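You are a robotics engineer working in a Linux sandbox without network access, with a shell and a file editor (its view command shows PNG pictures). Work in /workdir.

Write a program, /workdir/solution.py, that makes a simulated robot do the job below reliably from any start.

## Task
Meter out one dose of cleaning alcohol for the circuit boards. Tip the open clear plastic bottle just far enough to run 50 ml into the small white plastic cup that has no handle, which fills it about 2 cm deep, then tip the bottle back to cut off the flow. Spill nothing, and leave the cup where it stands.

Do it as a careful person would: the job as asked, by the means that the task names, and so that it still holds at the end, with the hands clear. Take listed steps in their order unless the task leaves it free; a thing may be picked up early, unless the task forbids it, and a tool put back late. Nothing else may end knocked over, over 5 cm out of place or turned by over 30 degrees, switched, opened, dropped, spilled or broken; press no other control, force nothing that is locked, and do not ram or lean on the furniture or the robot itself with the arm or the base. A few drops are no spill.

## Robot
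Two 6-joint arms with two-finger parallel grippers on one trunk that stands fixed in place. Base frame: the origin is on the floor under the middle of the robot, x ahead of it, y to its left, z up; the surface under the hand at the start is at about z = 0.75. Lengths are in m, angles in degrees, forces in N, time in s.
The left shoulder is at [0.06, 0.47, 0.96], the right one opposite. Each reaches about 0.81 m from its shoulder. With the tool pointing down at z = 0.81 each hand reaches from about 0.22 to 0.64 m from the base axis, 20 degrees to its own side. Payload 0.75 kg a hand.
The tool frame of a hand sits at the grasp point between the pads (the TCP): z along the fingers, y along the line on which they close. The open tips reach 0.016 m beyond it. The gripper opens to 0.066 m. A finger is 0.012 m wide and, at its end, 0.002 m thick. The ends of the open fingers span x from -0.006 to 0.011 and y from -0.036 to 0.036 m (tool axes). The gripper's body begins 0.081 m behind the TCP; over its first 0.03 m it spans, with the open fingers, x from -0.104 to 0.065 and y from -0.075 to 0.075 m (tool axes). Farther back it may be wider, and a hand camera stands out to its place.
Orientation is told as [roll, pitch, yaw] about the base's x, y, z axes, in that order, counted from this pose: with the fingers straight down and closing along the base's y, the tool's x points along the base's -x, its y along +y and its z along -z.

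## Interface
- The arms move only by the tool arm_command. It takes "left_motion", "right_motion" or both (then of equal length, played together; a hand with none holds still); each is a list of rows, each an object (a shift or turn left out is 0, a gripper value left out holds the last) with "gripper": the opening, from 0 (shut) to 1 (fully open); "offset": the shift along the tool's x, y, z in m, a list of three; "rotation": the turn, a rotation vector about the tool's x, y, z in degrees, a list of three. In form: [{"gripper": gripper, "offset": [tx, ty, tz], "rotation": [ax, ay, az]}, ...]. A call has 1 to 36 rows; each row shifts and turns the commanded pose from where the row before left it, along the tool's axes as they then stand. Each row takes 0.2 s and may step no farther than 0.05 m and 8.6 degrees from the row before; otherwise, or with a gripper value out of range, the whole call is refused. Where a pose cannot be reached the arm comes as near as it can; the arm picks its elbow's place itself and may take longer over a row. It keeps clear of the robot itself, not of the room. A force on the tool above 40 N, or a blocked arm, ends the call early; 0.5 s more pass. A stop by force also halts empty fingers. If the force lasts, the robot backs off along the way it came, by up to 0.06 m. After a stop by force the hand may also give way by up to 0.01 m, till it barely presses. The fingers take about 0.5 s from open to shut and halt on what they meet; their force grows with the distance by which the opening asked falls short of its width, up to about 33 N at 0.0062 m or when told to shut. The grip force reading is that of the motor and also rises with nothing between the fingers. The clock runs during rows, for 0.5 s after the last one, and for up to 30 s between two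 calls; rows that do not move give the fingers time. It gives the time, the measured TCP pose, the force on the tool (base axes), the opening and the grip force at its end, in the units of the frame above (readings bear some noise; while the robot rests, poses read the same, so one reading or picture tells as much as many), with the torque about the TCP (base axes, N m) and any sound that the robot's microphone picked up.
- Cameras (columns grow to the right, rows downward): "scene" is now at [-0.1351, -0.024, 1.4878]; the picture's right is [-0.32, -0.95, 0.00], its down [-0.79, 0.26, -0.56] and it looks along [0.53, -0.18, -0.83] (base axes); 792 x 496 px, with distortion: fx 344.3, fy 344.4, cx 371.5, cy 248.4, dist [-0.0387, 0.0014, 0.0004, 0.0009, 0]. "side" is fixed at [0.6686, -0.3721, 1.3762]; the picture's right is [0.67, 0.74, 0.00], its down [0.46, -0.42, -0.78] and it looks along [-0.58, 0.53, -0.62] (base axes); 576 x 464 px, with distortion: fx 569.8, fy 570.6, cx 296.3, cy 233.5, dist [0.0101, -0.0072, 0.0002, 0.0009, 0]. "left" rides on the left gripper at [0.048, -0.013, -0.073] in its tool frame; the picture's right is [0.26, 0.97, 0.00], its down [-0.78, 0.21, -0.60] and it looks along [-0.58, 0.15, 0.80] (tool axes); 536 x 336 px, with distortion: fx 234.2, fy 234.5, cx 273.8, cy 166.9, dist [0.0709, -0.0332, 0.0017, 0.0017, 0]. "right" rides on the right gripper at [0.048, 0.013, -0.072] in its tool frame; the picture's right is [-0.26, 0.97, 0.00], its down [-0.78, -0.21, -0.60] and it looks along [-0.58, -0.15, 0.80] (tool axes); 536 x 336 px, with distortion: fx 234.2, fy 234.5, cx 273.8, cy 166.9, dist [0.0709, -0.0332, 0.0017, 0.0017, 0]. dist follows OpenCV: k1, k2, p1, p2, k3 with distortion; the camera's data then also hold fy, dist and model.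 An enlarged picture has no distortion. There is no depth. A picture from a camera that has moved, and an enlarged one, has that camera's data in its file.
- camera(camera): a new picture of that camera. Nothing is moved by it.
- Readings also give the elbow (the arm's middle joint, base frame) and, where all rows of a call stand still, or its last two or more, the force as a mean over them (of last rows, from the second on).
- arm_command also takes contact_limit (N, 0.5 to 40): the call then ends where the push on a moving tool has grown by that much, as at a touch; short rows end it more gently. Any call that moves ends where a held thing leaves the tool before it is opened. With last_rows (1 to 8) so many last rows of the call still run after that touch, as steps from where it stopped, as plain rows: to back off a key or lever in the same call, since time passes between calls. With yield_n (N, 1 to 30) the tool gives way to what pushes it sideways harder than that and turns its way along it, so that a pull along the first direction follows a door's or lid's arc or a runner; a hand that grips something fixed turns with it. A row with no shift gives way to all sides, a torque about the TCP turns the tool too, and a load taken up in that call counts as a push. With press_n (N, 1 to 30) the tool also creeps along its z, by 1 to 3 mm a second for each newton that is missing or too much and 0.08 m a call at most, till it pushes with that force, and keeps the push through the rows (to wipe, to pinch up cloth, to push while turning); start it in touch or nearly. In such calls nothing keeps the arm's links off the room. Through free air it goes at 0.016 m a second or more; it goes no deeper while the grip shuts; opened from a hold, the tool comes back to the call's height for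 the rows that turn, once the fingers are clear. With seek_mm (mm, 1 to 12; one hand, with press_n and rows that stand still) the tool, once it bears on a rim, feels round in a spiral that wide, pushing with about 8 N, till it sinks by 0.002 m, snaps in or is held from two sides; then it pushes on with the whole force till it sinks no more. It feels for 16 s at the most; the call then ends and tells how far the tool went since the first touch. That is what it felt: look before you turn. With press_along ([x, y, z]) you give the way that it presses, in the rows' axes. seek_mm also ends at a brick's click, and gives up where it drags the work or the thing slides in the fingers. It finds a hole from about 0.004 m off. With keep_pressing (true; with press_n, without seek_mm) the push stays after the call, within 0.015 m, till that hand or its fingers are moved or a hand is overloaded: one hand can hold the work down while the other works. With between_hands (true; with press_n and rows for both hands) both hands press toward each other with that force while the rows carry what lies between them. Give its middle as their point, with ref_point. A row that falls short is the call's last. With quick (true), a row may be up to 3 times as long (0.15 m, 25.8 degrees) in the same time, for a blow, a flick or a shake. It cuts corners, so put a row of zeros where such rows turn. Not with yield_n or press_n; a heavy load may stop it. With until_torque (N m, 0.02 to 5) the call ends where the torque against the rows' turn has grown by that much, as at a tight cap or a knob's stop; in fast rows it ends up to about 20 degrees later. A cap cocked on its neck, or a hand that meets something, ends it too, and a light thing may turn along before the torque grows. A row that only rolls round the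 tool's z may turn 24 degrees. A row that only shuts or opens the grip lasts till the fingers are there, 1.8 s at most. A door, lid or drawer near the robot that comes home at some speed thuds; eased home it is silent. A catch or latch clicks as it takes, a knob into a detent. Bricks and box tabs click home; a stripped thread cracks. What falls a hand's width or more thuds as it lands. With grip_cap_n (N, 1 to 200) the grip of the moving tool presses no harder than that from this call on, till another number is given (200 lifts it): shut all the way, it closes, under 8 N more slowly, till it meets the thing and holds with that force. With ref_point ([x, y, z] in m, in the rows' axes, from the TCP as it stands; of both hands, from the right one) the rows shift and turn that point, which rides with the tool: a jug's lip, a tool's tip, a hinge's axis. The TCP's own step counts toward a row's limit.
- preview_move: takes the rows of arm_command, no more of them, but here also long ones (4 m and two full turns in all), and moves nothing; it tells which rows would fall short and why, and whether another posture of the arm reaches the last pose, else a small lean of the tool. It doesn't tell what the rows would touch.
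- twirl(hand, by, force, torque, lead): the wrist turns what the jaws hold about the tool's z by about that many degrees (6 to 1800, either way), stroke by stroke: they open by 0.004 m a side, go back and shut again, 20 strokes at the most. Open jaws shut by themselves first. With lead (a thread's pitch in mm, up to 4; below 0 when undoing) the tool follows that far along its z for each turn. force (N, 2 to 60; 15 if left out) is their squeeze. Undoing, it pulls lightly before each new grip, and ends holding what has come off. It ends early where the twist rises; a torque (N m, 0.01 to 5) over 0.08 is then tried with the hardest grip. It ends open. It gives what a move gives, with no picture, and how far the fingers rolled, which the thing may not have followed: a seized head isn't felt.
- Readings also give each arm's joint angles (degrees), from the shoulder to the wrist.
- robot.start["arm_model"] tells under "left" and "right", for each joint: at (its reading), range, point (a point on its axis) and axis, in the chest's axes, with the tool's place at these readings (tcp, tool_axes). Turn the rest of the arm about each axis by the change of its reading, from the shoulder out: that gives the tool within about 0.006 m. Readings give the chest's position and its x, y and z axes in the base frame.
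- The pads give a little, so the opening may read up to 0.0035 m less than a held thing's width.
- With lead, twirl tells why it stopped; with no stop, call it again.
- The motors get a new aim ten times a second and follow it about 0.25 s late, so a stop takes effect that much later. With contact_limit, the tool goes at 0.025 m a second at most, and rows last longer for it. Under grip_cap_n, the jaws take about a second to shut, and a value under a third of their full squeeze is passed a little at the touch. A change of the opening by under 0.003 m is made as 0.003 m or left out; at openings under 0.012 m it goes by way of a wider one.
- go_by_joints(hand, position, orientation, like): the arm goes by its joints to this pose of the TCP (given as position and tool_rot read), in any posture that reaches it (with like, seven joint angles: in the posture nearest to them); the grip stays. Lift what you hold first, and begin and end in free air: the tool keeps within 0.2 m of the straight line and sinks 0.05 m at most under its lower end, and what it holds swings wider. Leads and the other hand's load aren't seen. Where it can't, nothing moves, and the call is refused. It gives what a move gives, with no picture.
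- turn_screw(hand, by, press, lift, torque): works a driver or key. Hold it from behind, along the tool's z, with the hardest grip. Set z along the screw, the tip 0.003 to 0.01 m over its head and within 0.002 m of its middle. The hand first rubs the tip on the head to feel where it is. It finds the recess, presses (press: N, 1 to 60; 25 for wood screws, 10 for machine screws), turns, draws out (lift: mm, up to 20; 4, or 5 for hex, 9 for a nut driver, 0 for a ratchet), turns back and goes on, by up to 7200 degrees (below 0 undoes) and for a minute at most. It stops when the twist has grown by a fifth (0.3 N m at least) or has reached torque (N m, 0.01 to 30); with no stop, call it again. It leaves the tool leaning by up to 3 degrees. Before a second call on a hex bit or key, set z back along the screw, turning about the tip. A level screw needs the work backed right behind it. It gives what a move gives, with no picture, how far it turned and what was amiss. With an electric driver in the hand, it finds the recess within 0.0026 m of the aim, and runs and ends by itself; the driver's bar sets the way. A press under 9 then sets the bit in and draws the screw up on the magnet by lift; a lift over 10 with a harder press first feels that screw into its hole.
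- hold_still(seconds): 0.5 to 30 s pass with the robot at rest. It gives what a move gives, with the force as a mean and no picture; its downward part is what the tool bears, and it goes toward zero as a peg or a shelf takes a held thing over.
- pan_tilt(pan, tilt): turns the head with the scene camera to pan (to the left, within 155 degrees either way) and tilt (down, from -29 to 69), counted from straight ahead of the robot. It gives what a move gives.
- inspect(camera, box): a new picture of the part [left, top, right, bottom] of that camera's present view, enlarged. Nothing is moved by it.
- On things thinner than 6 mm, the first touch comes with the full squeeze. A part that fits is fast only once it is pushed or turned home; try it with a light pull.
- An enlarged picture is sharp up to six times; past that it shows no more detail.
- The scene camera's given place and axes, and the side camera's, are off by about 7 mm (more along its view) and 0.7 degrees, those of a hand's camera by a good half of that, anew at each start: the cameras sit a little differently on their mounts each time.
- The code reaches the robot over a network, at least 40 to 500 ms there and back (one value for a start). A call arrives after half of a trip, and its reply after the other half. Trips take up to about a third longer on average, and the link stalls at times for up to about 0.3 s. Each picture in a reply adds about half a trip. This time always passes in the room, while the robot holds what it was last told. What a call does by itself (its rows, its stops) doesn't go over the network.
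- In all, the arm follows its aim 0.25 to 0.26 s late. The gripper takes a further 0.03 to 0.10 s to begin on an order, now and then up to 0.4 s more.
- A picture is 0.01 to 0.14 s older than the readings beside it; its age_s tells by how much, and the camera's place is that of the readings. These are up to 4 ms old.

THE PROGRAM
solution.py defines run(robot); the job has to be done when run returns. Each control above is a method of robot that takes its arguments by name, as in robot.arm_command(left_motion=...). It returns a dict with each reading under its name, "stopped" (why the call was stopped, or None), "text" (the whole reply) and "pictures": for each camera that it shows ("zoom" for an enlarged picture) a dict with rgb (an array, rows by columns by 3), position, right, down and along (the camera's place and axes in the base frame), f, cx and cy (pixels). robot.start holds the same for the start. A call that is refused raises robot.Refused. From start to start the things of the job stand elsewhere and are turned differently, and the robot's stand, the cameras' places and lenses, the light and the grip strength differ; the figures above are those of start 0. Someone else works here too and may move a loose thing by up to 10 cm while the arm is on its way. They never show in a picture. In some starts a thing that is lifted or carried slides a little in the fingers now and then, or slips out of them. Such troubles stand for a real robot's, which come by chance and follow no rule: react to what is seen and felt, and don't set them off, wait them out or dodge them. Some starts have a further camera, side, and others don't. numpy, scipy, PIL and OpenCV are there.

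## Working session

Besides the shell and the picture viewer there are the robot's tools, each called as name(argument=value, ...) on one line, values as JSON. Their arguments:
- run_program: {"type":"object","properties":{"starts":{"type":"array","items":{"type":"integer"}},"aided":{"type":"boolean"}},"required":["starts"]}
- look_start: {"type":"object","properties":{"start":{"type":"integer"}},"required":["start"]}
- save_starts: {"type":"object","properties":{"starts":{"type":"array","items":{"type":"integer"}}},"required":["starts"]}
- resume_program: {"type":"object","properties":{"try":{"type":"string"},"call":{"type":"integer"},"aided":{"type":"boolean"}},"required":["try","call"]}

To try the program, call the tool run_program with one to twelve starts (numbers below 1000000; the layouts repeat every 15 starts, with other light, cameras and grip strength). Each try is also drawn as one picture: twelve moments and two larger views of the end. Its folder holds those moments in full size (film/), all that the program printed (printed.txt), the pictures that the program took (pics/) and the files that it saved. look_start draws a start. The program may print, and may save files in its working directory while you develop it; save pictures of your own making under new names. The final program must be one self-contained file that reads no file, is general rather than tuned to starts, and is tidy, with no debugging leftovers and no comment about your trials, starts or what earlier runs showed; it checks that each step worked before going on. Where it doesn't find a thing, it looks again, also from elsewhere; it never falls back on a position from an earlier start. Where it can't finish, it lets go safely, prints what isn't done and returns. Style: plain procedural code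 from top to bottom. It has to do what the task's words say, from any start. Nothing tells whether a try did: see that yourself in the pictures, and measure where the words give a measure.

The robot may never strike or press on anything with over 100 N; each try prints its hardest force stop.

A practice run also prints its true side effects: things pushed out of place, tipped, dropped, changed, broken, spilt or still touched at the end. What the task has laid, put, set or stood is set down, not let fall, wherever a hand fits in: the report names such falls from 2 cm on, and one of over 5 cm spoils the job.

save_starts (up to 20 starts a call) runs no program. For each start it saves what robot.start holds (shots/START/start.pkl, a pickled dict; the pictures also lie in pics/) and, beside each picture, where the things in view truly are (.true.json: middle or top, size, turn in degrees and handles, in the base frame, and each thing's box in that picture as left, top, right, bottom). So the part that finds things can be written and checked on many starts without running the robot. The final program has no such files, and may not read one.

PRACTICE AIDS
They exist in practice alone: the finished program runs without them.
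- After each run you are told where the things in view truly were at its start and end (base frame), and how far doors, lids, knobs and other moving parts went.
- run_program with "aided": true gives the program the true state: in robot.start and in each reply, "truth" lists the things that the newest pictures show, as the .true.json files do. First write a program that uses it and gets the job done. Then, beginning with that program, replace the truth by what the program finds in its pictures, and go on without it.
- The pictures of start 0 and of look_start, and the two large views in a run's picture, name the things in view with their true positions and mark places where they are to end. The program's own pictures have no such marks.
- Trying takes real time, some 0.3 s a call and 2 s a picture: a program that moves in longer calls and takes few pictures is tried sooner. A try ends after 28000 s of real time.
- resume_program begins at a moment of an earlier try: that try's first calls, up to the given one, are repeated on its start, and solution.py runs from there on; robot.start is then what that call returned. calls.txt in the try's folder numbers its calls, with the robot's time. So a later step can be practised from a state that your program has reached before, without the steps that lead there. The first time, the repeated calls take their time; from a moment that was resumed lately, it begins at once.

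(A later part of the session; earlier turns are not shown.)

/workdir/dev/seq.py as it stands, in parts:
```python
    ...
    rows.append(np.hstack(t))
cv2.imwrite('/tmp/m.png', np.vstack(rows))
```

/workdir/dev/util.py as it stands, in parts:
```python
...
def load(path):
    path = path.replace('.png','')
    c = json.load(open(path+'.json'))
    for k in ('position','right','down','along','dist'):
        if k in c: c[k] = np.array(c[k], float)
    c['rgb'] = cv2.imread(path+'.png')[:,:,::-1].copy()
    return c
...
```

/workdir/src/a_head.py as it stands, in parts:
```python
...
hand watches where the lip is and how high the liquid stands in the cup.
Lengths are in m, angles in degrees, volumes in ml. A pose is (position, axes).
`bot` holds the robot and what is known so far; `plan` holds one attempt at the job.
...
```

run_program(starts=[5014,5015,5017,5020,5023,70007,70013,70020,123457,234568,345679,456790], aided=false)

```text
start 5014: the program ran to its end; ended at 125 s after 155 calls; force stops 0; side effects: none; picture: runs/026_start5014/film.png
truly, at the start (base frame, m): alcohol bottle middle [0.365, 0.036, 0.819], turned -110.0 degrees; weighing cup middle [0.437, 0.157, 0.778], turned 42.0 degrees; pliers middle [0.55, 0.375, 0.758], turned -76.0 degrees; rechargeable cell middle [0.587, 0.249, 0.761], turned -97.0 degrees; rechargeable cell middle [0.575, 0.226, 0.761], turned -104.0 degrees; keypad double zero key middle [0.544, 0.502, 0.77], slid to -0.0 (shut 0.0, open 0.003); mug middle [0.66, 0.35, 0.797], turned -50.0 degrees; keypad ok key middle [0.563, 0.503, 0.77], slid to -0.0 (shut 0.0, open 0.003); rechargeable cell middle [0.574, 0.197, 0.761], turned -100.0 degrees; keypad dot key middle [0.544, 0.521, 0.77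], slid to -0.0 (shut 0.0, open 0.003); cell tray middle [0.576, 0.211, 0.755], turned -101.0 degrees; rechargeable cell middle [0.567, 0.173, 0.761], turned -106.0 degrees; keypad equals key middle [0.582, 0.503, 0.77], slid to -0.0 (shut 0.0, open 0.003); keypad three key middle [0.563, 0.522, 0.77], slid to -0.0 (shut 0.0, open 0.003); keypad zero key middle [0.544, 0.55, 0.77], slid to -0.0 (shut 0.0, open 0.003); keypad six key middle [0.582, 0.522, 0.77], slid to -0.0 (shut 0.0, open 0.003)
truly, at the end (base frame, m): alcohol bottle middle [0.366, 0.036, 0.819], turned -111.0 degrees; weighing cup middle [0.437, 0.158, 0.778], turned 40.0 degrees; lid middle [0.4, -0.2, 0.758], turned -90.0 degrees; pliers middle [0.55, 0.375, 0.758], turned -76.0 degrees; circuit board middle [0.555, -0.295, 0.762], turned -86.0 degrees; wide clear box lid middle [0.375, 0.731, 0.928], turned -89.0 degrees; keypad double zero key middle [0.544, 0.502, 0.77], slid to -0.0 (shut 0.0, open 0.003); keypad dot key middle [0.544, 0.521, 0.77], slid to -0.0 (shut 0.0, open 0.003); keypad ok key middle [0.563, 0.503, 0.77], slid to -0.0 (shut 0.0, open 0.003); keypad three key middle [0.563, 0.522, 0.77], slid to -0.0 (shut 0.0, open 0.003); rechargeable cell middle [0.575, 0.226, 0.761], turned -104.0 degrees; rechargeable cell middle [0.587, 0.249, 0.761], turned -97.0 degrees; brass wool pot middle [0.545, -0.56, 0.768], turned -90.0 degrees; keypad equals key middle [0.582, 0.503, 0.77], slid to -0.0 (shut 0.0, open 0.003); rechargeable cell middle [0.574, 0.197, 0.761], turned -100.0 degrees; keypad six key middle [0.582, 0.522, 0.77], slid to -0.0 (shut 0.0, open 0.003)
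truly, parts that move: keypad double zero key slides from 0 (shut) to 3 (open) mm: -0 at the start, -0 to -0 on the way, -0 at the end; keypad ok key slides from 0 (shut) to 3 (open) mm: -0 at the start, -0 to -0 on the way, -0 at the end; keypad dot key slides from 0 (shut) to 3 (open) mm: -0 at the start, -0 to -0 on the way, -0 at the end; keypad equals key slides from 0 (shut) to 3 (open) mm: -0 at the start, -0 to -0 on the way, -0 at the end; keypad three key slides from 0 (shut) to 3 (open) mm: -0 at the start, -0 to -0 on the way, -0 at the end; keypad zero key slides from 0 (shut) to 3 (open) mm: -0 at the start, -0 to -0 on the way, -0 at the end; keypad six key slides from 0 (shut) to 3 (open) mm: -0 at the start, -0 to -0 on the way, -0 at the end; keypad two key slides from 0 (shut) to 3 (open) mm: -0 at the start, -0 to -0 on the way, -0 at the end
Done: the cup holds about 51 ml, and the bottle stands in its place.

start 5015: the program ran to its end; ended at 130 s after 158 calls; force stops 0; side effects: none; picture: runs/026_start5015/film.png
truly, at the start (base frame, m): alcohol bottle middle [0.473, -0.258, 0.819], turned -40.0 degrees; weighing cup middle [0.312, -0.051, 0.778], turned -167.0 degrees; lid middle [0.4, -0.3, 0.758], turned -90.0 degrees; circuit board middle [0.555, -0.395, 0.762], turned -86.0 degrees; steel dish middle [0.582, -0.27, 0.766], turned -90.0 degrees; circuit board middle [0.665, -0.375, 0.762], turned -103.0 degrees; solder reel middle [0.635, -0.475, 0.773], turned -90.0 degrees; charger switch middle [0.61, -0.172, 0.774], turned to -0.0 degrees (shut 0.0, open 40.0); solder reel stand middle [0.66, -0.475, 0.775], turned -83.0 degrees; rechargeable cell middle [0.567, 0.073, 0.761], turned -106.0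 degrees; test button middle [0.577, -0.039, 0.769], slid to -0.0 (shut 0.0, open 0.003); iron rest middle [0.609, -0.57, 0.778], turned -90.0 degrees; soldering iron middle [0.627, -0.571, 0.79], turned 179.0 degrees; cell charger middle [0.575, -0.135, 0.764], turned -95.0 degrees; rechargeable cell middle [0.574, 0.097, 0.761], turned -100.0 degrees; cell tester middle [0.582, -0.018, 0.764], turned -81.0 degrees
truly, at the end (base frame, m): alcohol bottle middle [0.476, -0.257, 0.819], turned -41.0 degrees; weighing cup middle [0.312, -0.051, 0.778], turned -167.0 degrees; wide clear box lid middle [0.375, 0.631, 0.928], turned -89.0 degrees; lid middle [0.4, -0.3, 0.758], turned -90.0 degrees; wide clear box middle [0.375, 0.631, 0.85], turned -89.0 degrees; keypad double zero key middle [0.544, 0.402, 0.77], slid to -0.0 (shut 0.0, open 0.003); keypad dot key middle [0.544, 0.421, 0.77], slid to -0.0 (shut 0.0, open 0.003); keypad zero key middle [0.544, 0.45, 0.77], slid to -0.0 (shut 0.0, open 0.003); circuit board middle [0.555, -0.395, 0.762], turned -86.0 degrees; pliers middle [0.55, 0.275, 0.758], turned -76.0 degrees; keypad ok key middle [0.563, 0.403, 0.77], slid to -0.0 (shut 0.0, open 0.003); keypad three key middle [0.563, 0.422, 0.77], slid to -0.0 (shut 0.0, open 0.003); forward arrow key middle [0.543, 0.483, 0.77], slid to -0.0 (shut 0.0, open 0.003); keypad two key middle [0.563, 0.441, 0.77], slid to -0.0 (shut 0.0, open 0.003); keypad one key middle [0.562, 0.46, 0.77], slid to -0.0 (shut 0.0, open 0.003); down arrow key middle [0.543, 0.502, 0.77], slid to -0.0 (shut 0.0, open 0.003)
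truly, parts that move: charger switch turns from 0 (shut) to 40 (open) degrees: -0 at the start, -0 to -0 on the way, -0 at the end; test button slides from 0 (shut) to 3 (open) mm: -0 at the start, -0 to -0 on the way, -0 at the end; keypad double zero key slides from 0 (shut) to 3 (open) mm: -0 at the start, -0 to -0 on the way, -0 at the end; keypad dot key slides from 0 (shut) to 3 (open) mm: -0 at the start, -0 to -0 on the way, -0 at the end; keypad zero key slides from 0 (shut) to 3 (open) mm: -0 at the start, -0 to -0 on the way, -0 at the end; keypad ok key slides from 0 (shut) to 3 (open) mm: -0 at the start, -0 to -0 on the way, -0 at the end; keypad three key slides from 0 (shut) to 3 (open) mm: -0 at the start, -0 to -0 on the way, -0 at the end; forward arrow key slides from 0 (shut) to 3 (open) mm: -0 at the start, -0 to -0 on the way, -0 at the end
Done: the cup holds about 54 ml, and the bottle stands in its place.

start 5017: the program ran to its end; ended at 126 s after 164 calls; force stops 0; side effects: none; picture: runs/026_start5017/film.png
truly, at the start (base frame, m): alcohol bottle middle [0.487, -0.14, 0.819], turned 160.0 degrees; weighing cup middle [0.46, 0.114, 0.778], turned 61.0 degrees; lid middle [0.45, -0.25, 0.758], turned -90.0 degrees; rechargeable cell middle [0.617, 0.123, 0.761], turned -106.0 degrees; rechargeable cell middle [0.624, 0.147, 0.761], turned -100.0 degrees; rechargeable cell middle [0.625, 0.177, 0.761], turned -104.0 degrees; first charger bay spring contact middle [0.59, -0.056, 0.772], slid to -0.0 (shut 0.0, open 0.002); cell tray middle [0.626, 0.162, 0.755], turned -101.0 degrees; test button middle [0.627, 0.011, 0.769], slid to -0.0 (shut 0.0, open 0.003); cell tester middle [0.632, 0.032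, 0.764], turned -81.0 degrees; rechargeable cell middle [0.637, 0.2, 0.761], turned -97.0 degrees; second charger bay spring contact middle [0.585, -0.108, 0.772], slid to -0.0 (shut 0.0, open 0.002); pliers middle [0.6, 0.325, 0.758], turned -76.0 degrees; cell charger middle [0.625, -0.085, 0.764], turned -95.0 degrees; steel dish middle [0.632, -0.22, 0.766], turned -90.0 degrees
truly, at the end (base frame, m): alcohol bottle middle [0.49, -0.137, 0.819], turned 154.0 degrees; weighing cup middle [0.46, 0.114, 0.778], turned 62.0 degrees; lid middle [0.45, -0.25, 0.758], turned -90.0 degrees; wide clear box lid middle [0.425, 0.681, 0.928], turned -89.0 degrees; pliers middle [0.6, 0.325, 0.758], turned -76.0 degrees; circuit board middle [0.605, -0.345, 0.762], turned -86.0 degrees; keypad double zero key middle [0.594, 0.452, 0.77], slid to -0.0 (shut 0.0, open 0.003); wide clear box middle [0.424, 0.681, 0.85], turned -89.0 degrees; keypad dot key middle [0.594, 0.471, 0.77], slid to -0.0 (shut 0.0, open 0.003); keypad zero key middle [0.593, 0.5, 0.77], slid to -0.0 (shut 0.0, open 0.003); keypad ok key middle [0.613, 0.453, 0.77], slid to -0.0 (shut 0.0, open 0.003); keypad three key middle [0.613, 0.472, 0.77], slid to -0.0 (shut 0.0, open 0.003); keypad two key middle [0.613, 0.491, 0.77], slid to -0.0 (shut 0.0, open 0.003)
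truly, parts that move: first charger bay spring contact slides from 0 (shut) to 2 (open) mm: -0 at the start, -0 to -0 on the way, -0 at the end; test button slides from 0 (shut) to 3 (open) mm: -0 at the start, -0 to -0 on the way, -0 at the end; second charger bay spring contact slides from 0 (shut) to 2 (open) mm: -0 at the start, -0 to -0 on the way, -0 at the end; keypad double zero key slides from 0 (shut) to 3 (open) mm: -0 at the start, -0 to -0 on the way, -0 at the end; keypad dot key slides from 0 (shut) to 3 (open) mm: -0 at the start, -0 to -0 on the way, -0 at the end; keypad zero key slides from 0 (shut) to 3 (open) mm: -0 at the start, -0 to -0 on the way, -0 at the end; forward arrow key slides from 0 (shut) to 3 (open) mm: -0 at the start, -0 to -0 on the way, -0 at the end; keypad equals key slides from 0 (shut) to 3 (open) mm: -0 at the start, -0 to -0 on the way, -0 at the end
Done: the cup holds about 54 ml, and the bottle stands in its place.

start 5020: the program ran to its end; ended at 208 s after 222 calls; force stops 0; side effects: none; picture: runs/026_start5020/film.png
truly, at the start (base frame, m): alcohol bottle middle [0.47, -0.149, 0.819], turned -143.0 degrees; weighing cup middle [0.487, 0.184, 0.778], turned -46.0 degrees; lid middle [0.45, -0.25, 0.758], turned -90.0 degrees; rechargeable cell middle [0.625, 0.176, 0.761], turned -104.0 degrees; rechargeable cell middle [0.617, 0.123, 0.761], turned -106.0 degrees; second charger bay spring contact middle [0.585, -0.108, 0.772], slid to -0.0 (shut 0.0, open 0.002); rechargeable cell middle [0.624, 0.147, 0.761], turned -100.0 degrees; pliers middle [0.6, 0.325, 0.758], turned -76.0 degrees; rechargeable cell middle [0.637, 0.199, 0.761], turned -97.0 degrees; cell tray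 middle [0.626, 0.161, 0.755], turned -101.0 degrees; cell charger middle [0.625, -0.085, 0.764], turned -95.0 degrees; cell tester middle [0.632, 0.032, 0.764], turned -81.0 degrees; test button middle [0.627, 0.011, 0.769], slid to -0.0 (shut 0.0, open 0.003); charger switch middle [0.66, -0.122, 0.774], turned to -0.0 degrees (shut 0.0, open 40.0); mug middle [0.71, 0.3, 0.797], turned -50.0 degrees; steel dish middle [0.632, -0.22, 0.766], turned -90.0 degrees
truly, at the end (base frame, m): alcohol bottle middle [0.473, -0.146, 0.819], turned -136.0 degrees; weighing cup middle [0.487, 0.184, 0.778], turned -46.0 degrees; lid middle [0.45, -0.25, 0.758], turned -90.0 degrees; wide clear box lid middle [0.425, 0.681, 0.928], turned -89.0 degrees; pliers middle [0.6, 0.325, 0.758], turned -76.0 degrees; keypad double zero key middle [0.594, 0.452, 0.77], slid to -0.0 (shut 0.0, open 0.003); wide clear box middle [0.425, 0.681, 0.85], turned -89.0 degrees; circuit board middle [0.605, -0.345, 0.762], turned -86.0 degrees; keypad dot key middle [0.594, 0.471, 0.77], slid to -0.0 (shut 0.0, open 0.003); keypad zero key middle [0.594, 0.5, 0.77], slid to -0.0 (shut 0.0, open 0.003); keypad ok key middle [0.613, 0.453, 0.77], slid to -0.0 (shut 0.0, open 0.003); keypad three key middle [0.613, 0.472, 0.77], slid to -0.0 (shut 0.0, open 0.003); keypad two key middle [0.613, 0.491, 0.77], slid to -0.0 (shut 0.0, open 0.003); forward arrow key middle [0.593, 0.533, 0.77], slid to -0.0 (shut 0.0, open 0.003); keypad equals key middle [0.632, 0.453, 0.77], slid to -0.0 (shut 0.0, open 0.003); keypad one key middle [0.612, 0.51, 0.77], slid to -0.0 (shut 0.0, open 0.003)
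truly, parts that move: second charger bay spring contact slides from 0 (shut) to 2 (open) mm: -0 at the start, -0 to -0 on the way, -0 at the end; test button slides from 0 (shut) to 3 (open) mm: -0 at the start, -0 to -0 on the way, -0 at the end; charger switch turns from 0 (shut) to 40 (open) degrees: -0 at the start, -0 to -0 on the way, -0 at the end; keypad double zero key slides from 0 (shut) to 3 (open) mm: -0 at the start, -0 to -0 on the way, -0 at the end; keypad dot key slides from 0 (shut) to 3 (open) mm: -0 at the start, -0 to -0 on the way, -0 at the end; keypad zero key slides from 0 (shut) to 3 (open) mm: -0 at the start, -0 to -0 on the way, -0 at the end; keypad ok key slides from 0 (shut) to 3 (open) mm: -0 at the start, -0 to -0 on the way, -0 at the end; keypad three key slides from 0 (shut) to 3 (open) mm: -0 at the start, -0 to -0 on the way, -0 at the end
Done: the cup holds about 51 ml, and the bottle stands in its place.

start 5023: the program ran to its end; ended at 149 s after 182 calls; force stops 0; side effects: none; picture: runs/026_start5023/film.png
truly, at the start (base frame, m): alcohol bottle middle [0.477, -0.215, 0.819], turned 158.0 degrees; weighing cup middle [0.307, 0.006, 0.778], turned 90.0 degrees; lid middle [0.4, -0.25, 0.758], turned -90.0 degrees; circuit board middle [0.555, -0.345, 0.762], turned -86.0 degrees; steel dish middle [0.582, -0.22, 0.766], turned -90.0 degrees; second charger bay spring contact middle [0.535, -0.108, 0.772], slid to -0.0 (shut 0.0, open 0.002); test button middle [0.577, 0.011, 0.769], slid to -0.0 (shut 0.0, open 0.003); solder reel middle [0.635, -0.425, 0.773], turned -90.0 degrees; circuit board middle [0.665, -0.325, 0.762], turned -103.0 degrees; rechargeable cell middle [0.567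, 0.123, 0.761], turned -106.0 degrees; cell tester middle [0.582, 0.032, 0.764], turned -81.0 degrees; solder reel stand middle [0.66, -0.425, 0.775], turned -83.0 degrees; rechargeable cell middle [0.574, 0.147, 0.761], turned -100.0 degrees; iron rest middle [0.609, -0.52, 0.778], turned -90.0 degrees; cell charger middle [0.575, -0.085, 0.764], turned -95.0 degrees; soldering iron middle [0.627, -0.521, 0.79], turned 179.0 degrees
truly, at the end (base frame, m): alcohol bottle middle [0.481, -0.218, 0.819], turned 153.0 degrees; weighing cup middle [0.307, 0.006, 0.778], turned 90.0 degrees; lid middle [0.4, -0.25, 0.758], turned -90.0 degrees; wide clear box lid middle [0.375, 0.681, 0.928], turned -89.0 degrees; pliers middle [0.55, 0.325, 0.758], turned -76.0 degrees; keypad double zero key middle [0.544, 0.452, 0.77], slid to -0.0 (shut 0.0, open 0.003); circuit board middle [0.555, -0.345, 0.762], turned -86.0 degrees; keypad dot key middle [0.544, 0.471, 0.77], slid to -0.0 (shut 0.0, open 0.003); keypad ok key middle [0.563, 0.453, 0.77], slid to -0.0 (shut 0.0, open 0.003); keypad zero key middle [0.543, 0.5, 0.77], slid to -0.0 (shut 0.0, open 0.003); keypad three key middle [0.563, 0.472, 0.77], slid to -0.0 (shut 0.0, open 0.003); keypad two key middle [0.563, 0.491, 0.77], slid to -0.0 (shut 0.0, open 0.003); wide clear box middle [0.374, 0.681, 0.85], turned -89.0 degrees; keypad equals key middle [0.582, 0.453, 0.77], slid to -0.0 (shut 0.0, open 0.003); forward arrow key middle [0.543, 0.533, 0.77], slid to -0.0 (shut 0.0, open 0.003); keypad one key middle [0.562, 0.51, 0.77], slid to -0.0 (shut 0.0, open 0.003)
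truly, parts that move: second charger bay spring contact slides from 0 (shut) to 2 (open) mm: -0 at the start, -0 to -0 on the way, -0 at the end; test button slides from 0 (shut) to 3 (open) mm: -0 at the start, -0 to -0 on the way, -0 at the end; keypad double zero key slides from 0 (shut) to 3 (open) mm: -0 at the start, -0 to -0 on the way, -0 at the end; keypad dot key slides from 0 (shut) to 3 (open) mm: -0 at the start, -0 to -0 on the way, -0 at the end; keypad ok key slides from 0 (shut) to 3 (open) mm: -0 at the start, -0 to -0 on the way, -0 at the end; keypad zero key slides from 0 (shut) to 3 (open) mm: -0 at the start, -0 to -0 on the way, -0 at the end; keypad three key slides from 0 (shut) to 3 (open) mm: -0 at the start, -0 to -0 on the way, -0 at the end; keypad two key slides from 0 (shut) to 3 (open) mm: -0 at the start, -0 to -0 on the way, -0 at the end
Starting over: the right arm was stopped (stopped in row 9 (right hand): the held thing left the tool; the commanded pose is now the measured one).
Done: the cup holds about 53 ml, and the bottle stands in its place.

start 70007: the program ran to its end; ended at 123 s after 148 calls; force stops 0; side effects: none; picture: runs/026_start70007/film.png
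truly, at the start (base frame, m): alcohol bottle middle [0.447, -0.116, 0.819], turned 52.0 degrees; weighing cup middle [0.285, 0.119, 0.778], turned 157.0 degrees; lid middle [0.4, -0.2, 0.758], turned -90.0 degrees; steel dish middle [0.582, -0.17, 0.766], turned -90.0 degrees; circuit board middle [0.555, -0.295, 0.762], turned -86.0 degrees; cell charger middle [0.575, -0.035, 0.764], turned -95.0 degrees; charger switch middle [0.61, -0.072, 0.774], turned to -0.0 degrees (shut 0.0, open 40.0); test button middle [0.577, 0.061, 0.769], slid to -0.0 (shut 0.0, open 0.003); rechargeable cell middle [0.567, 0.173, 0.761], turned -106.0 degrees; cell tester middle [0.582, 0.082, 0.764], turned -81.0 degrees; rechargeable cell middle [0.574, 0.197, 0.761], turned -100.0 degrees
truly, at the end (base frame, m): alcohol bottle middle [0.449, -0.119, 0.819], turned 53.0 degrees; weighing cup middle [0.285, 0.119, 0.778], turned 157.0 degrees; lid middle [0.4, -0.2, 0.758], turned -90.0 degrees; pliers middle [0.55, 0.375, 0.758], turned -76.0 degrees; wide clear box lid middle [0.375, 0.731, 0.928], turned -89.0 degrees; circuit board middle [0.555, -0.295, 0.762], turned -86.0 degrees; keypad double zero key middle [0.544, 0.502, 0.77], slid to -0.0 (shut 0.0, open 0.003); keypad dot key middle [0.544, 0.521, 0.77], slid to -0.0 (shut 0.0, open 0.003); keypad ok key middle [0.563, 0.503, 0.77], slid to -0.0 (shut 0.0, open 0.003); keypad three key middle [0.563, 0.522, 0.77], slid to -0.0 (shut 0.0, open 0.003); keypad zero key middle [0.544, 0.55, 0.77], slid to -0.0 (shut 0.0, open 0.003); rechargeable cell middle [0.575, 0.226, 0.761], turned -104.0 degrees; rechargeable cell middle [0.587, 0.249, 0.761], turned -97.0 degrees; keypad equals key middle [0.582, 0.503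, 0.77], slid to -0.0 (shut 0.0, open 0.003); brass wool pot middle [0.545, -0.56, 0.768], turned -90.0 degrees; keypad six key middle [0.582, 0.522, 0.77], slid to -0.0 (shut 0.0, open 0.003)
truly, parts that move: charger switch turns from 0 (shut) to 40 (open) degrees: -0 at the start, -0 to -0 on the way, -0 at the end; test button slides from 0 (shut) to 3 (open) mm: -0 at the start, -0 to -0 on the way, -0 at the end; keypad double zero key slides from 0 (shut) to 3 (open) mm: -0 at the start, -0 to -0 on the way, -0 at the end; keypad dot key slides from 0 (shut) to 3 (open) mm: -0 at the start, -0 to -0 on the way, -0 at the end; keypad ok key slides from 0 (shut) to 3 (open) mm: -0 at the start, -0 to -0 on the way, -0 at the end; keypad three key slides from 0 (shut) to 3 (open) mm: -0 at the start, -0 to -0 on the way, -0 at the end; keypad zero key slides from 0 (shut) to 3 (open) mm: -0 at the start, -0 to -0 on the way, -0 at the end; keypad equals key slides from 0 (shut) to 3 (open) mm: -0 at the start, -0 to -0 on the way, -0 at the end
Done: the cup holds about 50 ml, and the bottle stands in its place.

start 70013: the program ran to its end; ended at 120 s after 149 calls; force stops 0; side effects: none; picture: runs/026_start70013/film.png
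truly, at the start (base frame, m): alcohol bottle middle [0.312, -0.113, 0.819], turned 94.0 degrees; weighing cup middle [0.299, 0.157, 0.778], turned -153.0 degrees; lid middle [0.35, -0.25, 0.758], turned -90.0 degrees; rechargeable cell middle [0.525, 0.177, 0.761], turned -104.0 degrees; rechargeable cell middle [0.524, 0.147, 0.761], turned -100.0 degrees; rechargeable cell middle [0.517, 0.123, 0.761], turned -106.0 degrees; rechargeable cell middle [0.537, 0.2, 0.761], turned -97.0 degrees; cell tray middle [0.526, 0.162, 0.755], turned -101.0 degrees; pliers middle [0.5, 0.325, 0.758], turned -76.0 degrees; cell charger middle [0.525, -0.085, 0.764], turned -95.0 degrees; charger switch middle [0.56, -0.122, 0.774], turned to -0.0 degrees (shut 0.0, open 40.0); steel dish middle [0.532, -0.22, 0.766], turned -90.0 degrees; mug middle [0.61, 0.3, 0.797], turned -50.0 degrees; test button middle [0.527, 0.011, 0.769], slid to -0.0 (shut 0.0, open 0.003); cell tester middle [0.532, 0.032, 0.764], turned -81.0 degrees; keypad double zero key middle [0.494, 0.452, 0.77], slid to -0.0 (shut 0.0, open 0.003)
truly, at the end (base frame, m): alcohol bottle middle [0.313, -0.116, 0.819], turned 102.0 degrees; weighing cup middle [0.299, 0.157, 0.778], turned -153.0 degrees; lid middle [0.35, -0.25, 0.758], turned -90.0 degrees; wide clear box lid middle [0.325, 0.681, 0.928], turned -89.0 degrees; pliers middle [0.5, 0.325, 0.758], turned -76.0 degrees; keypad double zero key middle [0.494, 0.452, 0.77], slid to -0.0 (shut 0.0, open 0.003); circuit board middle [0.505, -0.345, 0.762], turned -86.0 degrees; keypad dot key middle [0.494, 0.471, 0.77], slid to -0.0 (shut 0.0, open 0.003); keypad ok key middle [0.513, 0.453, 0.77], slid to -0.0 (shut 0.0, open 0.003); keypad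 zero key middle [0.493, 0.5, 0.77], slid to -0.0 (shut 0.0, open 0.003); keypad three key middle [0.513, 0.472, 0.77], slid to -0.0 (shut 0.0, open 0.003); keypad two key middle [0.513, 0.491, 0.77], slid to -0.0 (shut 0.0, open 0.003); keypad equals key middle [0.532, 0.453, 0.77], slid to -0.0 (shut 0.0, open 0.003); keypad six key middle [0.532, 0.472, 0.77], slid to -0.0 (shut 0.0, open 0.003); forward arrow key middle [0.493, 0.533, 0.77], slid to -0.0 (shut 0.0, open 0.003); keypad one key middle [0.512, 0.51, 0.77], slid to -0.0 (shut 0.0, open 0.003)
truly, parts that move: charger switch turns from 0 (shut) to 40 (open) degrees: -0 at the start, -0 to -0 on the way, -0 at the end; test button slides from 0 (shut) to 3 (open) mm: -0 at the start, -0 to -0 on the way, -0 at the end; keypad double zero key slides from 0 (shut) to 3 (open) mm: -0 at the start, -0 to -0 on the way, -0 at the end; keypad dot key slides from 0 (shut) to 3 (open) mm: -0 at the start, -0 to -0 on the way, -0 at the end; keypad ok key slides from 0 (shut) to 3 (open) mm: -0 at the start, -0 to -0 on the way, -0 at the end; keypad zero key slides from 0 (shut) to 3 (open) mm: -0 at the start, -0 to -0 on the way, -0 at the end; keypad three key slides from 0 (shut) to 3 (open) mm: -0 at the start, -0 to -0 on the way, -0 at the end; keypad two key slides from 0 (shut) to 3 (open) mm: -0 at the start, -0 to -0 on the way, -0 at the end
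Done: the cup holds about 54 ml, and the bottle stands in its place.

start 70020: the program ran to its end; ended at 222 s after 215 calls; force stops 0; side effects: none; picture: runs/026_start70020/film.png
truly, at the start (base frame, m): alcohol bottle middle [0.4, -0.102, 0.819], turned 129.0 degrees; weighing cup middle [0.35, 0.078, 0.778], turned 63.0 degrees; lid middle [0.4, -0.3, 0.758], turned -90.0 degrees; rechargeable cell middle [0.567, 0.073, 0.761], turned -106.0 degrees; rechargeable cell middle [0.575, 0.127, 0.761], turned -104.0 degrees; rechargeable cell middle [0.574, 0.097, 0.761], turned -100.0 degrees; cell tray middle [0.576, 0.112, 0.755], turned -101.0 degrees; rechargeable cell middle [0.587, 0.15, 0.761], turned -97.0 degrees; cell charger middle [0.575, -0.135, 0.764], turned -95.0 degrees; pliers middle [0.55, 0.275, 0.758], turned -76.0 degrees; test button middle [0.577, -0.039, 0.769], slid to -0.0 (shut 0.0, open 0.003); cell tester middle [0.582, -0.018, 0.764], turned -81.0 degrees; charger switch middle [0.61, -0.172, 0.774], turned to -0.0 degrees (shut 0.0, open 40.0); steel dish middle [0.582, -0.27, 0.766], turned -90.0 degrees; mug middle [0.66, 0.25, 0.797], turned -50.0 degrees; keypad double zero key middle [0.544, 0.402, 0.77], slid to -0.0 (shut 0.0, open 0.003)
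truly, at the end (base frame, m): alcohol bottle middle [0.403, -0.101, 0.819], turned 163.0 degrees; weighing cup middle [0.35, 0.078, 0.778], turned 63.0 degrees; wide clear box lid middle [0.375, 0.631, 0.928], turned -89.0 degrees; lid middle [0.4, -0.3, 0.758], turned -90.0 degrees; wide clear box middle [0.374, 0.631, 0.85], turned -89.0 degrees; keypad double zero key middle [0.544, 0.402, 0.77], slid to -0.0 (shut 0.0, open 0.003); keypad dot key middle [0.544, 0.421, 0.77], slid to -0.0 (shut 0.0, open 0.003); circuit board middle [0.555, -0.395, 0.762], turned -86.0 degrees; keypad zero key middle [0.543, 0.45, 0.77], slid to -0.0 (shut 0.0, open 0.003); pliers middle [0.55, 0.275, 0.758], turned -76.0 degrees; keypad ok key middle [0.563, 0.403, 0.77], slid to -0.0 (shut 0.0, open 0.003); keypad three key middle [0.563, 0.422, 0.77], slid to -0.0 (shut 0.0, open 0.003); forward arrow key middle [0.543, 0.483, 0.77], slid to -0.0 (shut 0.0, open 0.003); keypad two key middle [0.563, 0.441, 0.77], slid to -0.0 (shut 0.0, open 0.003); keypad one key middle [0.562, 0.46, 0.77], slid to -0.0 (shut 0.0, open 0.003); down arrow key middle [0.543, 0.502, 0.77], slid to -0.0 (shut 0.0, open 0.003)
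truly, parts that move: test button slides from 0 (shut) to 3 (open) mm: -0 at the start, -0 to -0 on the way, -0 at the end; charger switch turns from 0 (shut) to 40 (open) degrees: -0 at the start, -0 to -0 on the way, -0 at the end; keypad double zero key slides from 0 (shut) to 3 (open) mm: -0 at the start, -0 to -0 on the way, -0 at the end; keypad dot key slides from 0 (shut) to 3 (open) mm: -0 at the start, -0 to -0 on the way, -0 at the end; keypad zero key slides from 0 (shut) to 3 (open) mm: -0 at the start, -0 to -0 on the way, -0 at the end; keypad ok key slides from 0 (shut) to 3 (open) mm: -0 at the start, -0 to -0 on the way, -0 at the end; keypad three key slides from 0 (shut) to 3 (open) mm: -0 at the start, -0 to -0 on the way, -0 at the end; forward arrow key slides from 0 (shut) to 3 (open) mm: -0 at the start, -0 to -0 on the way, -0 at the end
Starting over: the right arm was stopped (stopped in row 13 (right hand): the held thing left the tool; the commanded pose is now the measured one).
Done: the cup holds about 49 ml, and the bottle stands in its place.

start 123457: the program ran to its end; ended at 205 s after 223 calls; force stops 0; side effects: none; picture: runs/026_start123457/film.png
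truly, at the start (base frame, m): alcohol bottle middle [0.487, -0.14, 0.819], turned 160.0 degrees; weighing cup middle [0.46, 0.114, 0.778], turned 61.0 degrees; lid middle [0.45, -0.25, 0.758], turned -90.0 degrees; cell charger middle [0.625, -0.085, 0.764], turned -95.0 degrees; rechargeable cell middle [0.617, 0.123, 0.761], turned -106.0 degrees; test button middle [0.627, 0.011, 0.769], slid to -0.0 (shut 0.0, open 0.003); steel dish middle [0.632, -0.22, 0.766], turned -90.0 degrees; charger switch middle [0.66, -0.122, 0.774], turned to -0.0 degrees (shut 0.0, open 40.0); rechargeable cell middle [0.624, 0.147, 0.761], turned -100.0 degrees; rechargeable cell middle [0.625, 0.177, 0.761], turned -104.0 degrees; cell tray middle [0.626, 0.162, 0.755], turned -101.0 degrees; cell tester middle [0.632, 0.032, 0.764], turned -81.0 degrees; rechargeable cell middle [0.637, 0.2, 0.761], turned -97.0 degrees; circuit board middle [0.605, -0.345, 0.762], turned -86.0 degrees; pliers middle [0.6, 0.325, 0.758], turned -76.0 degrees
truly, at the end (base frame, m): alcohol bottle middle [0.519, -0.14, 0.819], turned -177.0 degrees; weighing cup middle [0.46, 0.114, 0.778], turned 62.0 degrees; lid middle [0.45, -0.25, 0.758], turned -90.0 degrees; wide clear box lid middle [0.425, 0.681, 0.928], turned -89.0 degrees; pliers middle [0.6, 0.325, 0.758], turned -76.0 degrees; keypad double zero key middle [0.594, 0.452, 0.77], slid to -0.0 (shut 0.0, open 0.003); wide clear box middle [0.424, 0.681, 0.85], turned -89.0 degrees; keypad dot key middle [0.594, 0.471, 0.77], slid to -0.0 (shut 0.0, open 0.003); circuit board middle [0.605, -0.345, 0.762], turned -86.0 degrees; keypad zero key middle [0.593, 0.5, 0.77], slid to -0.0 (shut 0.0, open 0.003); keypad ok key middle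 [0.613, 0.453, 0.77], slid to -0.0 (shut 0.0, open 0.003); keypad three key middle [0.613, 0.472, 0.77], slid to -0.0 (shut 0.0, open 0.003); keypad two key middle [0.613, 0.491, 0.77], slid to -0.0 (shut 0.0, open 0.003); forward arrow key middle [0.593, 0.533, 0.77], slid to -0.0 (shut 0.0, open 0.003); keypad equals key middle [0.632, 0.453, 0.77], slid to -0.0 (shut 0.0, open 0.003)
truly, parts that move: test button slides from 0 (shut) to 3 (open) mm: -0 at the start, -0 to -0 on the way, -0 at the end; charger switch turns from 0 (shut) to 40 (open) degrees: -0 at the start, -0 to -0 on the way, -0 at the end; keypad double zero key slides from 0 (shut) to 3 (open) mm: -0 at the start, -0 to -0 on the way, -0 at the end; keypad dot key slides from 0 (shut) to 3 (open) mm: -0 at the start, -0 to -0 on the way, -0 at the end; keypad zero key slides from 0 (shut) to 3 (open) mm: -0 at the start, -0 to -0 on the way, -0 at the end; keypad ok key slides from 0 (shut) to 3 (open) mm: -0 at the start, -0 to -0 on the way, -0 at the end; keypad three key slides from 0 (shut) to 3 (open) mm: -0 at the start, -0 to -0 on the way, -0 at the end; keypad two key slides from 0 (shut) to 3 (open) mm: -0 at the start, -0 to -0 on the way, -0 at the end
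Starting over: the bottle has slid in the fingers.
Starting over: the right arm was stopped (stopped in row 9 (right hand): the held thing left the tool; the commanded pose is now the measured one).
Done: the cup holds about 51 ml, and the bottle stands in its place.

start 234568: the program ran to its end; ended at 143 s after 170 calls; force stops 0; side effects: none; picture: runs/026_start234568/film.png
truly, at the start (base frame, m): alcohol bottle middle [0.477, -0.215, 0.819], turned 158.0 degrees; weighing cup middle [0.307, 0.006, 0.778], turned 90.0 degrees; rechargeable cell middle [0.567, 0.123, 0.761], turned -106.0 degrees; test button middle [0.577, 0.011, 0.769], slid to -0.0 (shut 0.0, open 0.003); cell tester middle [0.582, 0.032, 0.764], turned -81.0 degrees; rechargeable cell middle [0.574, 0.147, 0.761], turned -100.0 degrees; rechargeable cell middle [0.575, 0.177, 0.761], turned -104.0 degrees; cell tray middle [0.576, 0.162, 0.755], turned -101.0 degrees; cell charger middle [0.575, -0.085, 0.764], turned -95.0 degrees; lid middle [0.4, -0.25, 0.758], turned -90.0 degrees; rechargeable cell middle [0.587, 0.2, 0.761], turned -97.0 degrees; charger switch middle [0.61, -0.122, 0.774], turned to -0.0 degrees (shut 0.0, open 40.0); pliers middle [0.55, 0.325, 0.758], turned -76.0 degrees; kitchen scale tare button middle [0.7, -0.029, 0.769], slid to -0.0 (shut 0.0, open 0.002); steel dish middle [0.582, -0.22, 0.766], turned -90.0 degrees; mug middle [0.66, 0.3, 0.797], turned -50.0 degrees
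truly, at the end (base frame, m): alcohol bottle middle [0.48, -0.215, 0.819], turned 158.0 degrees; weighing cup middle [0.307, 0.006, 0.778], turned 90.0 degrees; lid middle [0.4, -0.25, 0.758], turned -90.0 degrees; wide clear box lid middle [0.375, 0.681, 0.928], turned -89.0 degrees; pliers middle [0.55, 0.325, 0.758], turned -76.0 degrees; keypad double zero key middle [0.544, 0.452, 0.77], slid to -0.0 (shut 0.0, open 0.003); circuit board middle [0.555, -0.345, 0.762], turned -86.0 degrees; keypad dot key middle [0.544, 0.471, 0.77], slid to -0.0 (shut 0.0, open 0.003); keypad ok key middle [0.563, 0.453, 0.77], slid to -0.0 (shut 0.0, open 0.003); keypad zero key middle [0.543, 0.5, 0.77], slid to -0.0 (shut 0.0, open 0.003); keypad three key middle [0.563, 0.472, 0.77], slid to -0.0 (shut 0.0, open 0.003); keypad two key middle [0.563, 0.491, 0.77], slid to -0.0 (shut 0.0, open 0.003); wide clear box middle [0.374, 0.681, 0.85], turned -89.0 degrees; keypad equals key middle [0.582, 0.453, 0.77], slid to -0.0 (shut 0.0, open 0.003); forward arrow key middle [0.543, 0.533, 0.77], slid to -0.0 (shut 0.0, open 0.003); keypad one key middle [0.562, 0.51, 0.77], slid to -0.0 (shut 0.0, open 0.003)
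truly, parts that move: test button slides from 0 (shut) to 3 (open) mm: -0 at the start, -0 to -0 on the way, -0 at the end; charger switch turns from 0 (shut) to 40 (open) degrees: -0 at the start, -0 to -0 on the way, -0 at the end; kitchen scale tare button slides from 0 (shut) to 2 (open) mm: -0 at the start, -0 to -0 on the way, -0 at the end; keypad double zero key slides from 0 (shut) to 3 (open) mm: -0 at the start, -0 to -0 on the way, -0 at the end; keypad dot key slides from 0 (shut) to 3 (open) mm: -0 at the start, -0 to -0 on the way, -0 at the end; keypad ok key slides from 0 (shut) to 3 (open) mm: -0 at the start, -0 to -0 on the way, -0 at the end; keypad zero key slides from 0 (shut) to 3 (open) mm: -0 at the start, -0 to -0 on the way, -0 at the end; keypad three key slides from 0 (shut) to 3 (open) mm: -0 at the start, -0 to -0 on the way, -0 at the end
Done: the cup holds about 51 ml, and the bottle stands in its place.

start 345679: the program ran to its end; ended at 167 s after 167 calls; force stops 0; side effects: none; picture: runs/026_start345679/film.png
truly, at the start (base frame, m): alcohol bottle middle [0.365, 0.036, 0.819], turned -110.0 degrees; weighing cup middle [0.437, 0.157, 0.778], turned 42.0 degrees; lid middle [0.4, -0.2, 0.758], turned -90.0 degrees; rechargeable cell middle [0.567, 0.173, 0.761], turned -106.0 degrees; rechargeable cell middle [0.575, 0.226, 0.761], turned -104.0 degrees; rechargeable cell middle [0.574, 0.197, 0.761], turned -100.0 degrees; cell tray middle [0.576, 0.211, 0.755], turned -101.0 degrees; rechargeable cell middle [0.587, 0.249, 0.761], turned -97.0 degrees; pliers middle [0.55, 0.375, 0.758], turned -76.0 degrees; cell charger middle [0.575, -0.035, 0.764], turned -95.0 degrees; cell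 tester middle [0.582, 0.082, 0.764], turned -81.0 degrees; test button middle [0.577, 0.061, 0.769], slid to -0.0 (shut 0.0, open 0.003); charger switch middle [0.61, -0.072, 0.774], turned to -0.0 degrees (shut 0.0, open 40.0); steel dish middle [0.582, -0.17, 0.766], turned -90.0 degrees; mug middle [0.66, 0.35, 0.797], turned -50.0 degrees; circuit board middle [0.555, -0.295, 0.762], turned -86.0 degrees
truly, at the end (base frame, m): alcohol bottle middle [0.364, 0.033, 0.819], turned -111.0 degrees; weighing cup middle [0.437, 0.157, 0.778], turned 42.0 degrees; lid middle [0.4, -0.2, 0.758], turned -90.0 degrees; pliers middle [0.55, 0.375, 0.758], turned -76.0 degrees; wide clear box lid middle [0.375, 0.731, 0.928], turned -89.0 degrees; circuit board middle [0.555, -0.295, 0.762], turned -86.0 degrees; keypad double zero key middle [0.544, 0.502, 0.77], slid to -0.0 (shut 0.0, open 0.003); keypad ok key middle [0.563, 0.503, 0.77], slid to -0.0 (shut 0.0, open 0.003); keypad zero key middle [0.544, 0.55, 0.77], slid to -0.0 (shut 0.0, open 0.003); rechargeable cell middle [0.575, 0.226, 0.761], turned -104.0 degrees; rechargeable cell middle [0.587, 0.249, 0.761], turned -97.0 degrees; keypad equals key middle [0.582, 0.503, 0.77], slid to -0.0 (shut 0.0, open 0.003); brass wool pot middle [0.545, -0.56, 0.768], turned -90.0 degrees; rechargeable cell middle [0.574, 0.197, 0.761], turned -100.0 degrees; cell tray middle [0.576, 0.211, 0.755], turned -101.0 degrees; forward arrow key middle [0.543, 0.583, 0.77], slid to -0.0 (shut 0.0, open 0.003)
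truly, parts that move: test button slides from 0 (shut) to 3 (open) mm: -0 at the start, -0 to -0 on the way, -0 at the end; charger switch turns from 0 (shut) to 40 (open) degrees: -0 at the start, -0 to -0 on the way, -0 at the end; keypad double zero key slides from 0 (shut) to 3 (open) mm: -0 at the start, -0 to -0 on the way, -0 at the end; keypad dot key slides from 0 (shut) to 3 (open) mm: -0 at the start, -0 to -0 on the way, -0 at the end; keypad three key slides from 0 (shut) to 3 (open) mm: -0 at the start, -0 to -0 on the way, -0 at the end; keypad zero key slides from 0 (shut) to 3 (open) mm: -0 at the start, -0 to -0 on the way, -0 at the end; forward arrow key slides from 0 (shut) to 3 (open) mm: -0 at the start, -0 to -0 on the way, -0 at the end; keypad ok key slides from 0 (shut) to 3 (open) mm: -0 at the start, -0 to -0 on the way, -0 at the end
Done: the cup holds about 51 ml, and the bottle stands in its place.

start 456790: the program ran to its end; ended at 289 s after 228 calls; force stops 0; side effects: none; picture: runs/026_start456790/film.png
truly, at the start (base frame, m): alcohol bottle middle [0.47, -0.149, 0.819], turned -143.0 degrees; weighing cup middle [0.487, 0.184, 0.778], turned -46.0 degrees; lid middle [0.45, -0.25, 0.758], turned -90.0 degrees; cell charger middle [0.625, -0.085, 0.764], turned -95.0 degrees; rechargeable cell middle [0.617, 0.123, 0.761], turned -106.0 degrees; steel dish middle [0.632, -0.22, 0.766], turned -90.0 degrees; rechargeable cell middle [0.624, 0.147, 0.761], turned -100.0 degrees; charger switch middle [0.66, -0.122, 0.774], turned to -0.0 degrees (shut 0.0, open 40.0); rechargeable cell middle [0.625, 0.176, 0.761], turned -104.0 degrees; test button middle [0.627, 0.011, 0.769], slid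 to -0.0 (shut 0.0, open 0.003); cell tray middle [0.626, 0.161, 0.755], turned -101.0 degrees; rechargeable cell middle [0.637, 0.199, 0.761], turned -97.0 degrees; cell tester middle [0.632, 0.032, 0.764], turned -81.0 degrees; circuit board middle [0.605, -0.345, 0.762], turned -86.0 degrees; pliers middle [0.6, 0.325, 0.758], turned -76.0 degrees
truly, at the end (base frame, m): alcohol bottle middle [0.47, -0.144, 0.819], turned -145.0 degrees; weighing cup middle [0.487, 0.184, 0.778], turned -46.0 degrees; lid middle [0.45, -0.25, 0.758], turned -90.0 degrees; wide clear box lid middle [0.425, 0.681, 0.928], turned -89.0 degrees; pliers middle [0.6, 0.325, 0.758], turned -76.0 degrees; circuit board middle [0.605, -0.345, 0.762], turned -86.0 degrees; keypad double zero key middle [0.594, 0.452, 0.77], slid to -0.0 (shut 0.0, open 0.003); wide clear box middle [0.425, 0.681, 0.85], turned -89.0 degrees; keypad dot key middle [0.594, 0.471, 0.77], slid to -0.0 (shut 0.0, open 0.003); keypad zero key middle [0.594, 0.5, 0.77], slid to -0.0 (shut 0.0, open 0.003); keypad ok key middle [0.613, 0.453, 0.77], slid to -0.0 (shut 0.0, open 0.003); keypad three key middle [0.613, 0.472, 0.77], slid to -0.0 (shut 0.0, open 0.003); keypad two key middle [0.613, 0.491, 0.77], slid to -0.0 (shut 0.0, open 0.003)
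truly, parts that move: charger switch turns from 0 (shut) to 40 (open) degrees: -0 at the start, -0 to -0 on the way, -0 at the end; test button slides from 0 (shut) to 3 (open) mm: -0 at the start, -0 to -0 on the way, -0 at the end; keypad double zero key slides from 0 (shut) to 3 (open) mm: -0 at the start, -0 to -0 on the way, -0 at the end; keypad dot key slides from 0 (shut) to 3 (open) mm: -0 at the start, -0 to -0 on the way, -0 at the end; keypad zero key slides from 0 (shut) to 3 (open) mm: -0 at the start, -0 to -0 on the way, -0 at the end; keypad ok key slides from 0 (shut) to 3 (open) mm: -0 at the start, -0 to -0 on the way, -0 at the end; keypad three key slides from 0 (shut) to 3 (open) mm: -0 at the start, -0 to -0 on the way, -0 at the end; keypad two key slides from 0 (shut) to 3 (open) mm: -0 at the start, -0 to -0 on the way, -0 at the end
Done: the cup holds about 50 ml, and the bottle stands in its place.
```

```bash
cd /workdir; ls runs/026_start5014/film; cat > dev/seq2.py <<'EOF'
import sys, glob, json, cv2, numpy as np
run = sys.argv[1]
z = sorted(glob.glob(f'/workdir/runs/{run}/pics/*.png'))
sel = [f for f in z if (lambda j: j['position'][0] > 0.0 or j['position'][2] < 1.35)(json.load(open(f[:-4] + '.json')))]
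print([f.split('/')[-1][:-4] for f in sel[:34]])
t = []
for f in [sel[int(k)] for k in sys.argv[2].split(',')]:
    im = cv2.imread(f); s = 370 / im.shape[1]; im = cv2.resize(im, None, fx=s, fy=s, interpolation=cv2.INTER_AREA)
    im = np.clip(im * (200 / np.percentile(im, 97)), 0, 255).astype(np.uint8)
    c = np.zeros((370, 370, 3), np.uint8); c[:im.shape[0], :im.shape[1]] = im[:370, :370]
    cv2.putText(c, f.split('/')[-1][:-4], (4, 18), 0, 0.6, (0, 255, 255), 2); t.append(c)
while len(t) % 4: t.append(t[0] * 0)
cv2.imwrite('/tmp/m.png', np.vstack([np.hstack(t[i:i + 4]) for i in range(0, len(t), 4)]))
EOF
python3 dev/seq2.py 026_start5014 4,5,8,11,-20,-8,-5,-1
```

```text
00_0s.png
01_10s.png
02_15s.png
03_28s.png
04_40s.png
05_51s.png
06_69s.png
07_79s.png
08_89s.png
09_104s.png
10_119s.png
11_125s.png
['000_left', '000_right', '000_side', '002_left', '005_right', '015_left', '017_left', '019_left', '022_left', '024_left', '026_left', '028_left', '031_left', '033_left', '036_left', '040_right', '041_zoom', '043_left', '044_zoom', '047_left', '048_zoom', '051_left', '052_zoom', '054_zoom', '055_zoom', '057_zoom', '058_zoom', '060_zoom', '061_zoom', '063_zoom', '064_zoom', '066_zoom', '067_zoom', '070_zoom']
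```

View /tmp/m.png

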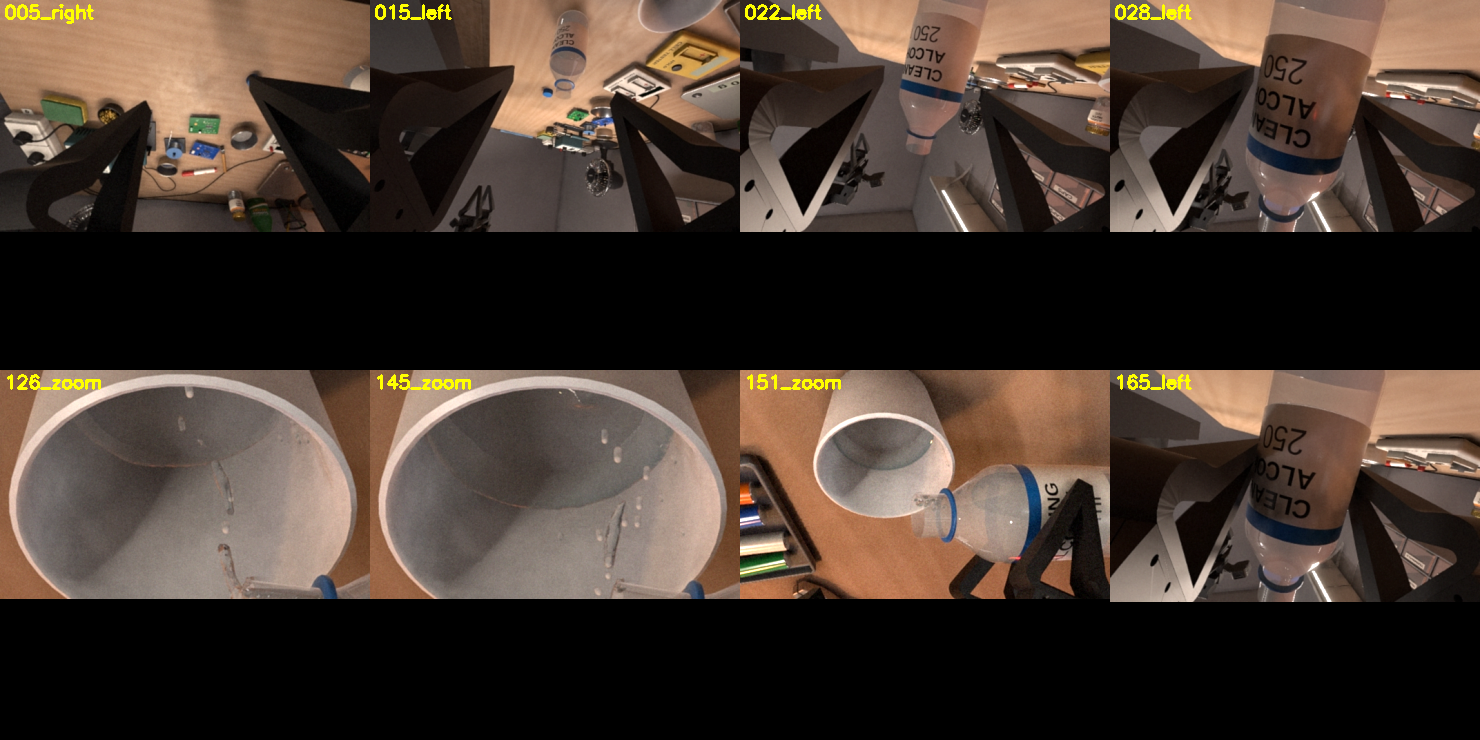

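```bash
cd /workdir; sed -n '12,38p' runs/026_start5014/calls.txt | tr '\n' ';'; cat > solution.py <<'EOF'
def run(robot):
    print([t for t in robot.camera(camera="scene")["truth"] if t["name"] == "weighing cup"])
EOF
cat > /tmp/q.py <<'EOF'
import pickle, numpy as np, runpy
S = runpy.run_path('/workdir/src/final_copy.txt')
st = pickle.load(open('/workdir/shots/4/start.pkl', 'rb'))
arms = {h: S['arm_sizes'](st, h) for h in S['OTHER']}
pl = {'bottle': np.array([.365, .036, .75]), 'cup': np.array([.437, .157, .75]), 'spare': .016}
print([(round(r * 1000, 1), a) for r, a in S['grasp_options'](arms, 'left', pl)], [(round(r * 1000, 1), a) for r, a in S['grasp_options'](arms, 'right', pl)])
p = S['plan_pour'](arms, pl); print({k: p[k] for k in ('hand', 'azimuth', 'toward', 'twist')}, S['tipping_room'](arms[p['hand']], p, S['level_grip']()))
EOF
python3 /tmp/q.py
```

```text
12 15.4 s inspect;13 15.6 s camera;14 18.2 s arm_command;15 18.3 s camera;16 19.3 s arm_command;17 19.4 s camera;18 21.3 s arm_command;19 21.4 s camera;20 22.9 s arm_command;21 23.2 s camera;22 24.5 s arm_command;23 24.6 s camera;24 26.0 s arm_command;25 26.1 s camera;26 27.9 s arm_command;27 28.1 s camera;28 31.2 s arm_command;29 31.3 s camera;30 34.5 s arm_command;31 34.6 s camera;32 39.1 s arm_command;33 40.2 s hold_still;34 40.3 s camera;35 40.6 s inspect;36 44.2 s arm_command;37 44.3 s camera;38 44.5 s inspect;[(np.float64(14.7), -70), (np.float64(14.2), -40), (np.float64(12.6), -80), (np.float64(12.0), -30), (np.float64(9.5), -90), (np.float64(4.5), 20), (np.float64(4.5), -20), (np.float64(4.3), 30), (np.float64(2.4), 10), (np.float64(2.4), -10), (np.float64(2.2), 0)] [(np.float64(26.1), 120), (np.float64(26.1), 110), (np.float64(26.1), 40), (np.float64(14.8), 70), (np.float64(12.0), 30), (np.float64(8.0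), 50), (np.float64(6.8), 100), (np.float64(6.8), 80), (np.float64(4.5), 20), (np.float64(3.1), 130), (np.float64(2.4), 10), (np.float64(2.4), -10), (np.float64(2.2), 0)]
{'hand': 'left', 'azimuth': -70, 'toward': -30, 'twist': 30} 0.03454559869580527
```

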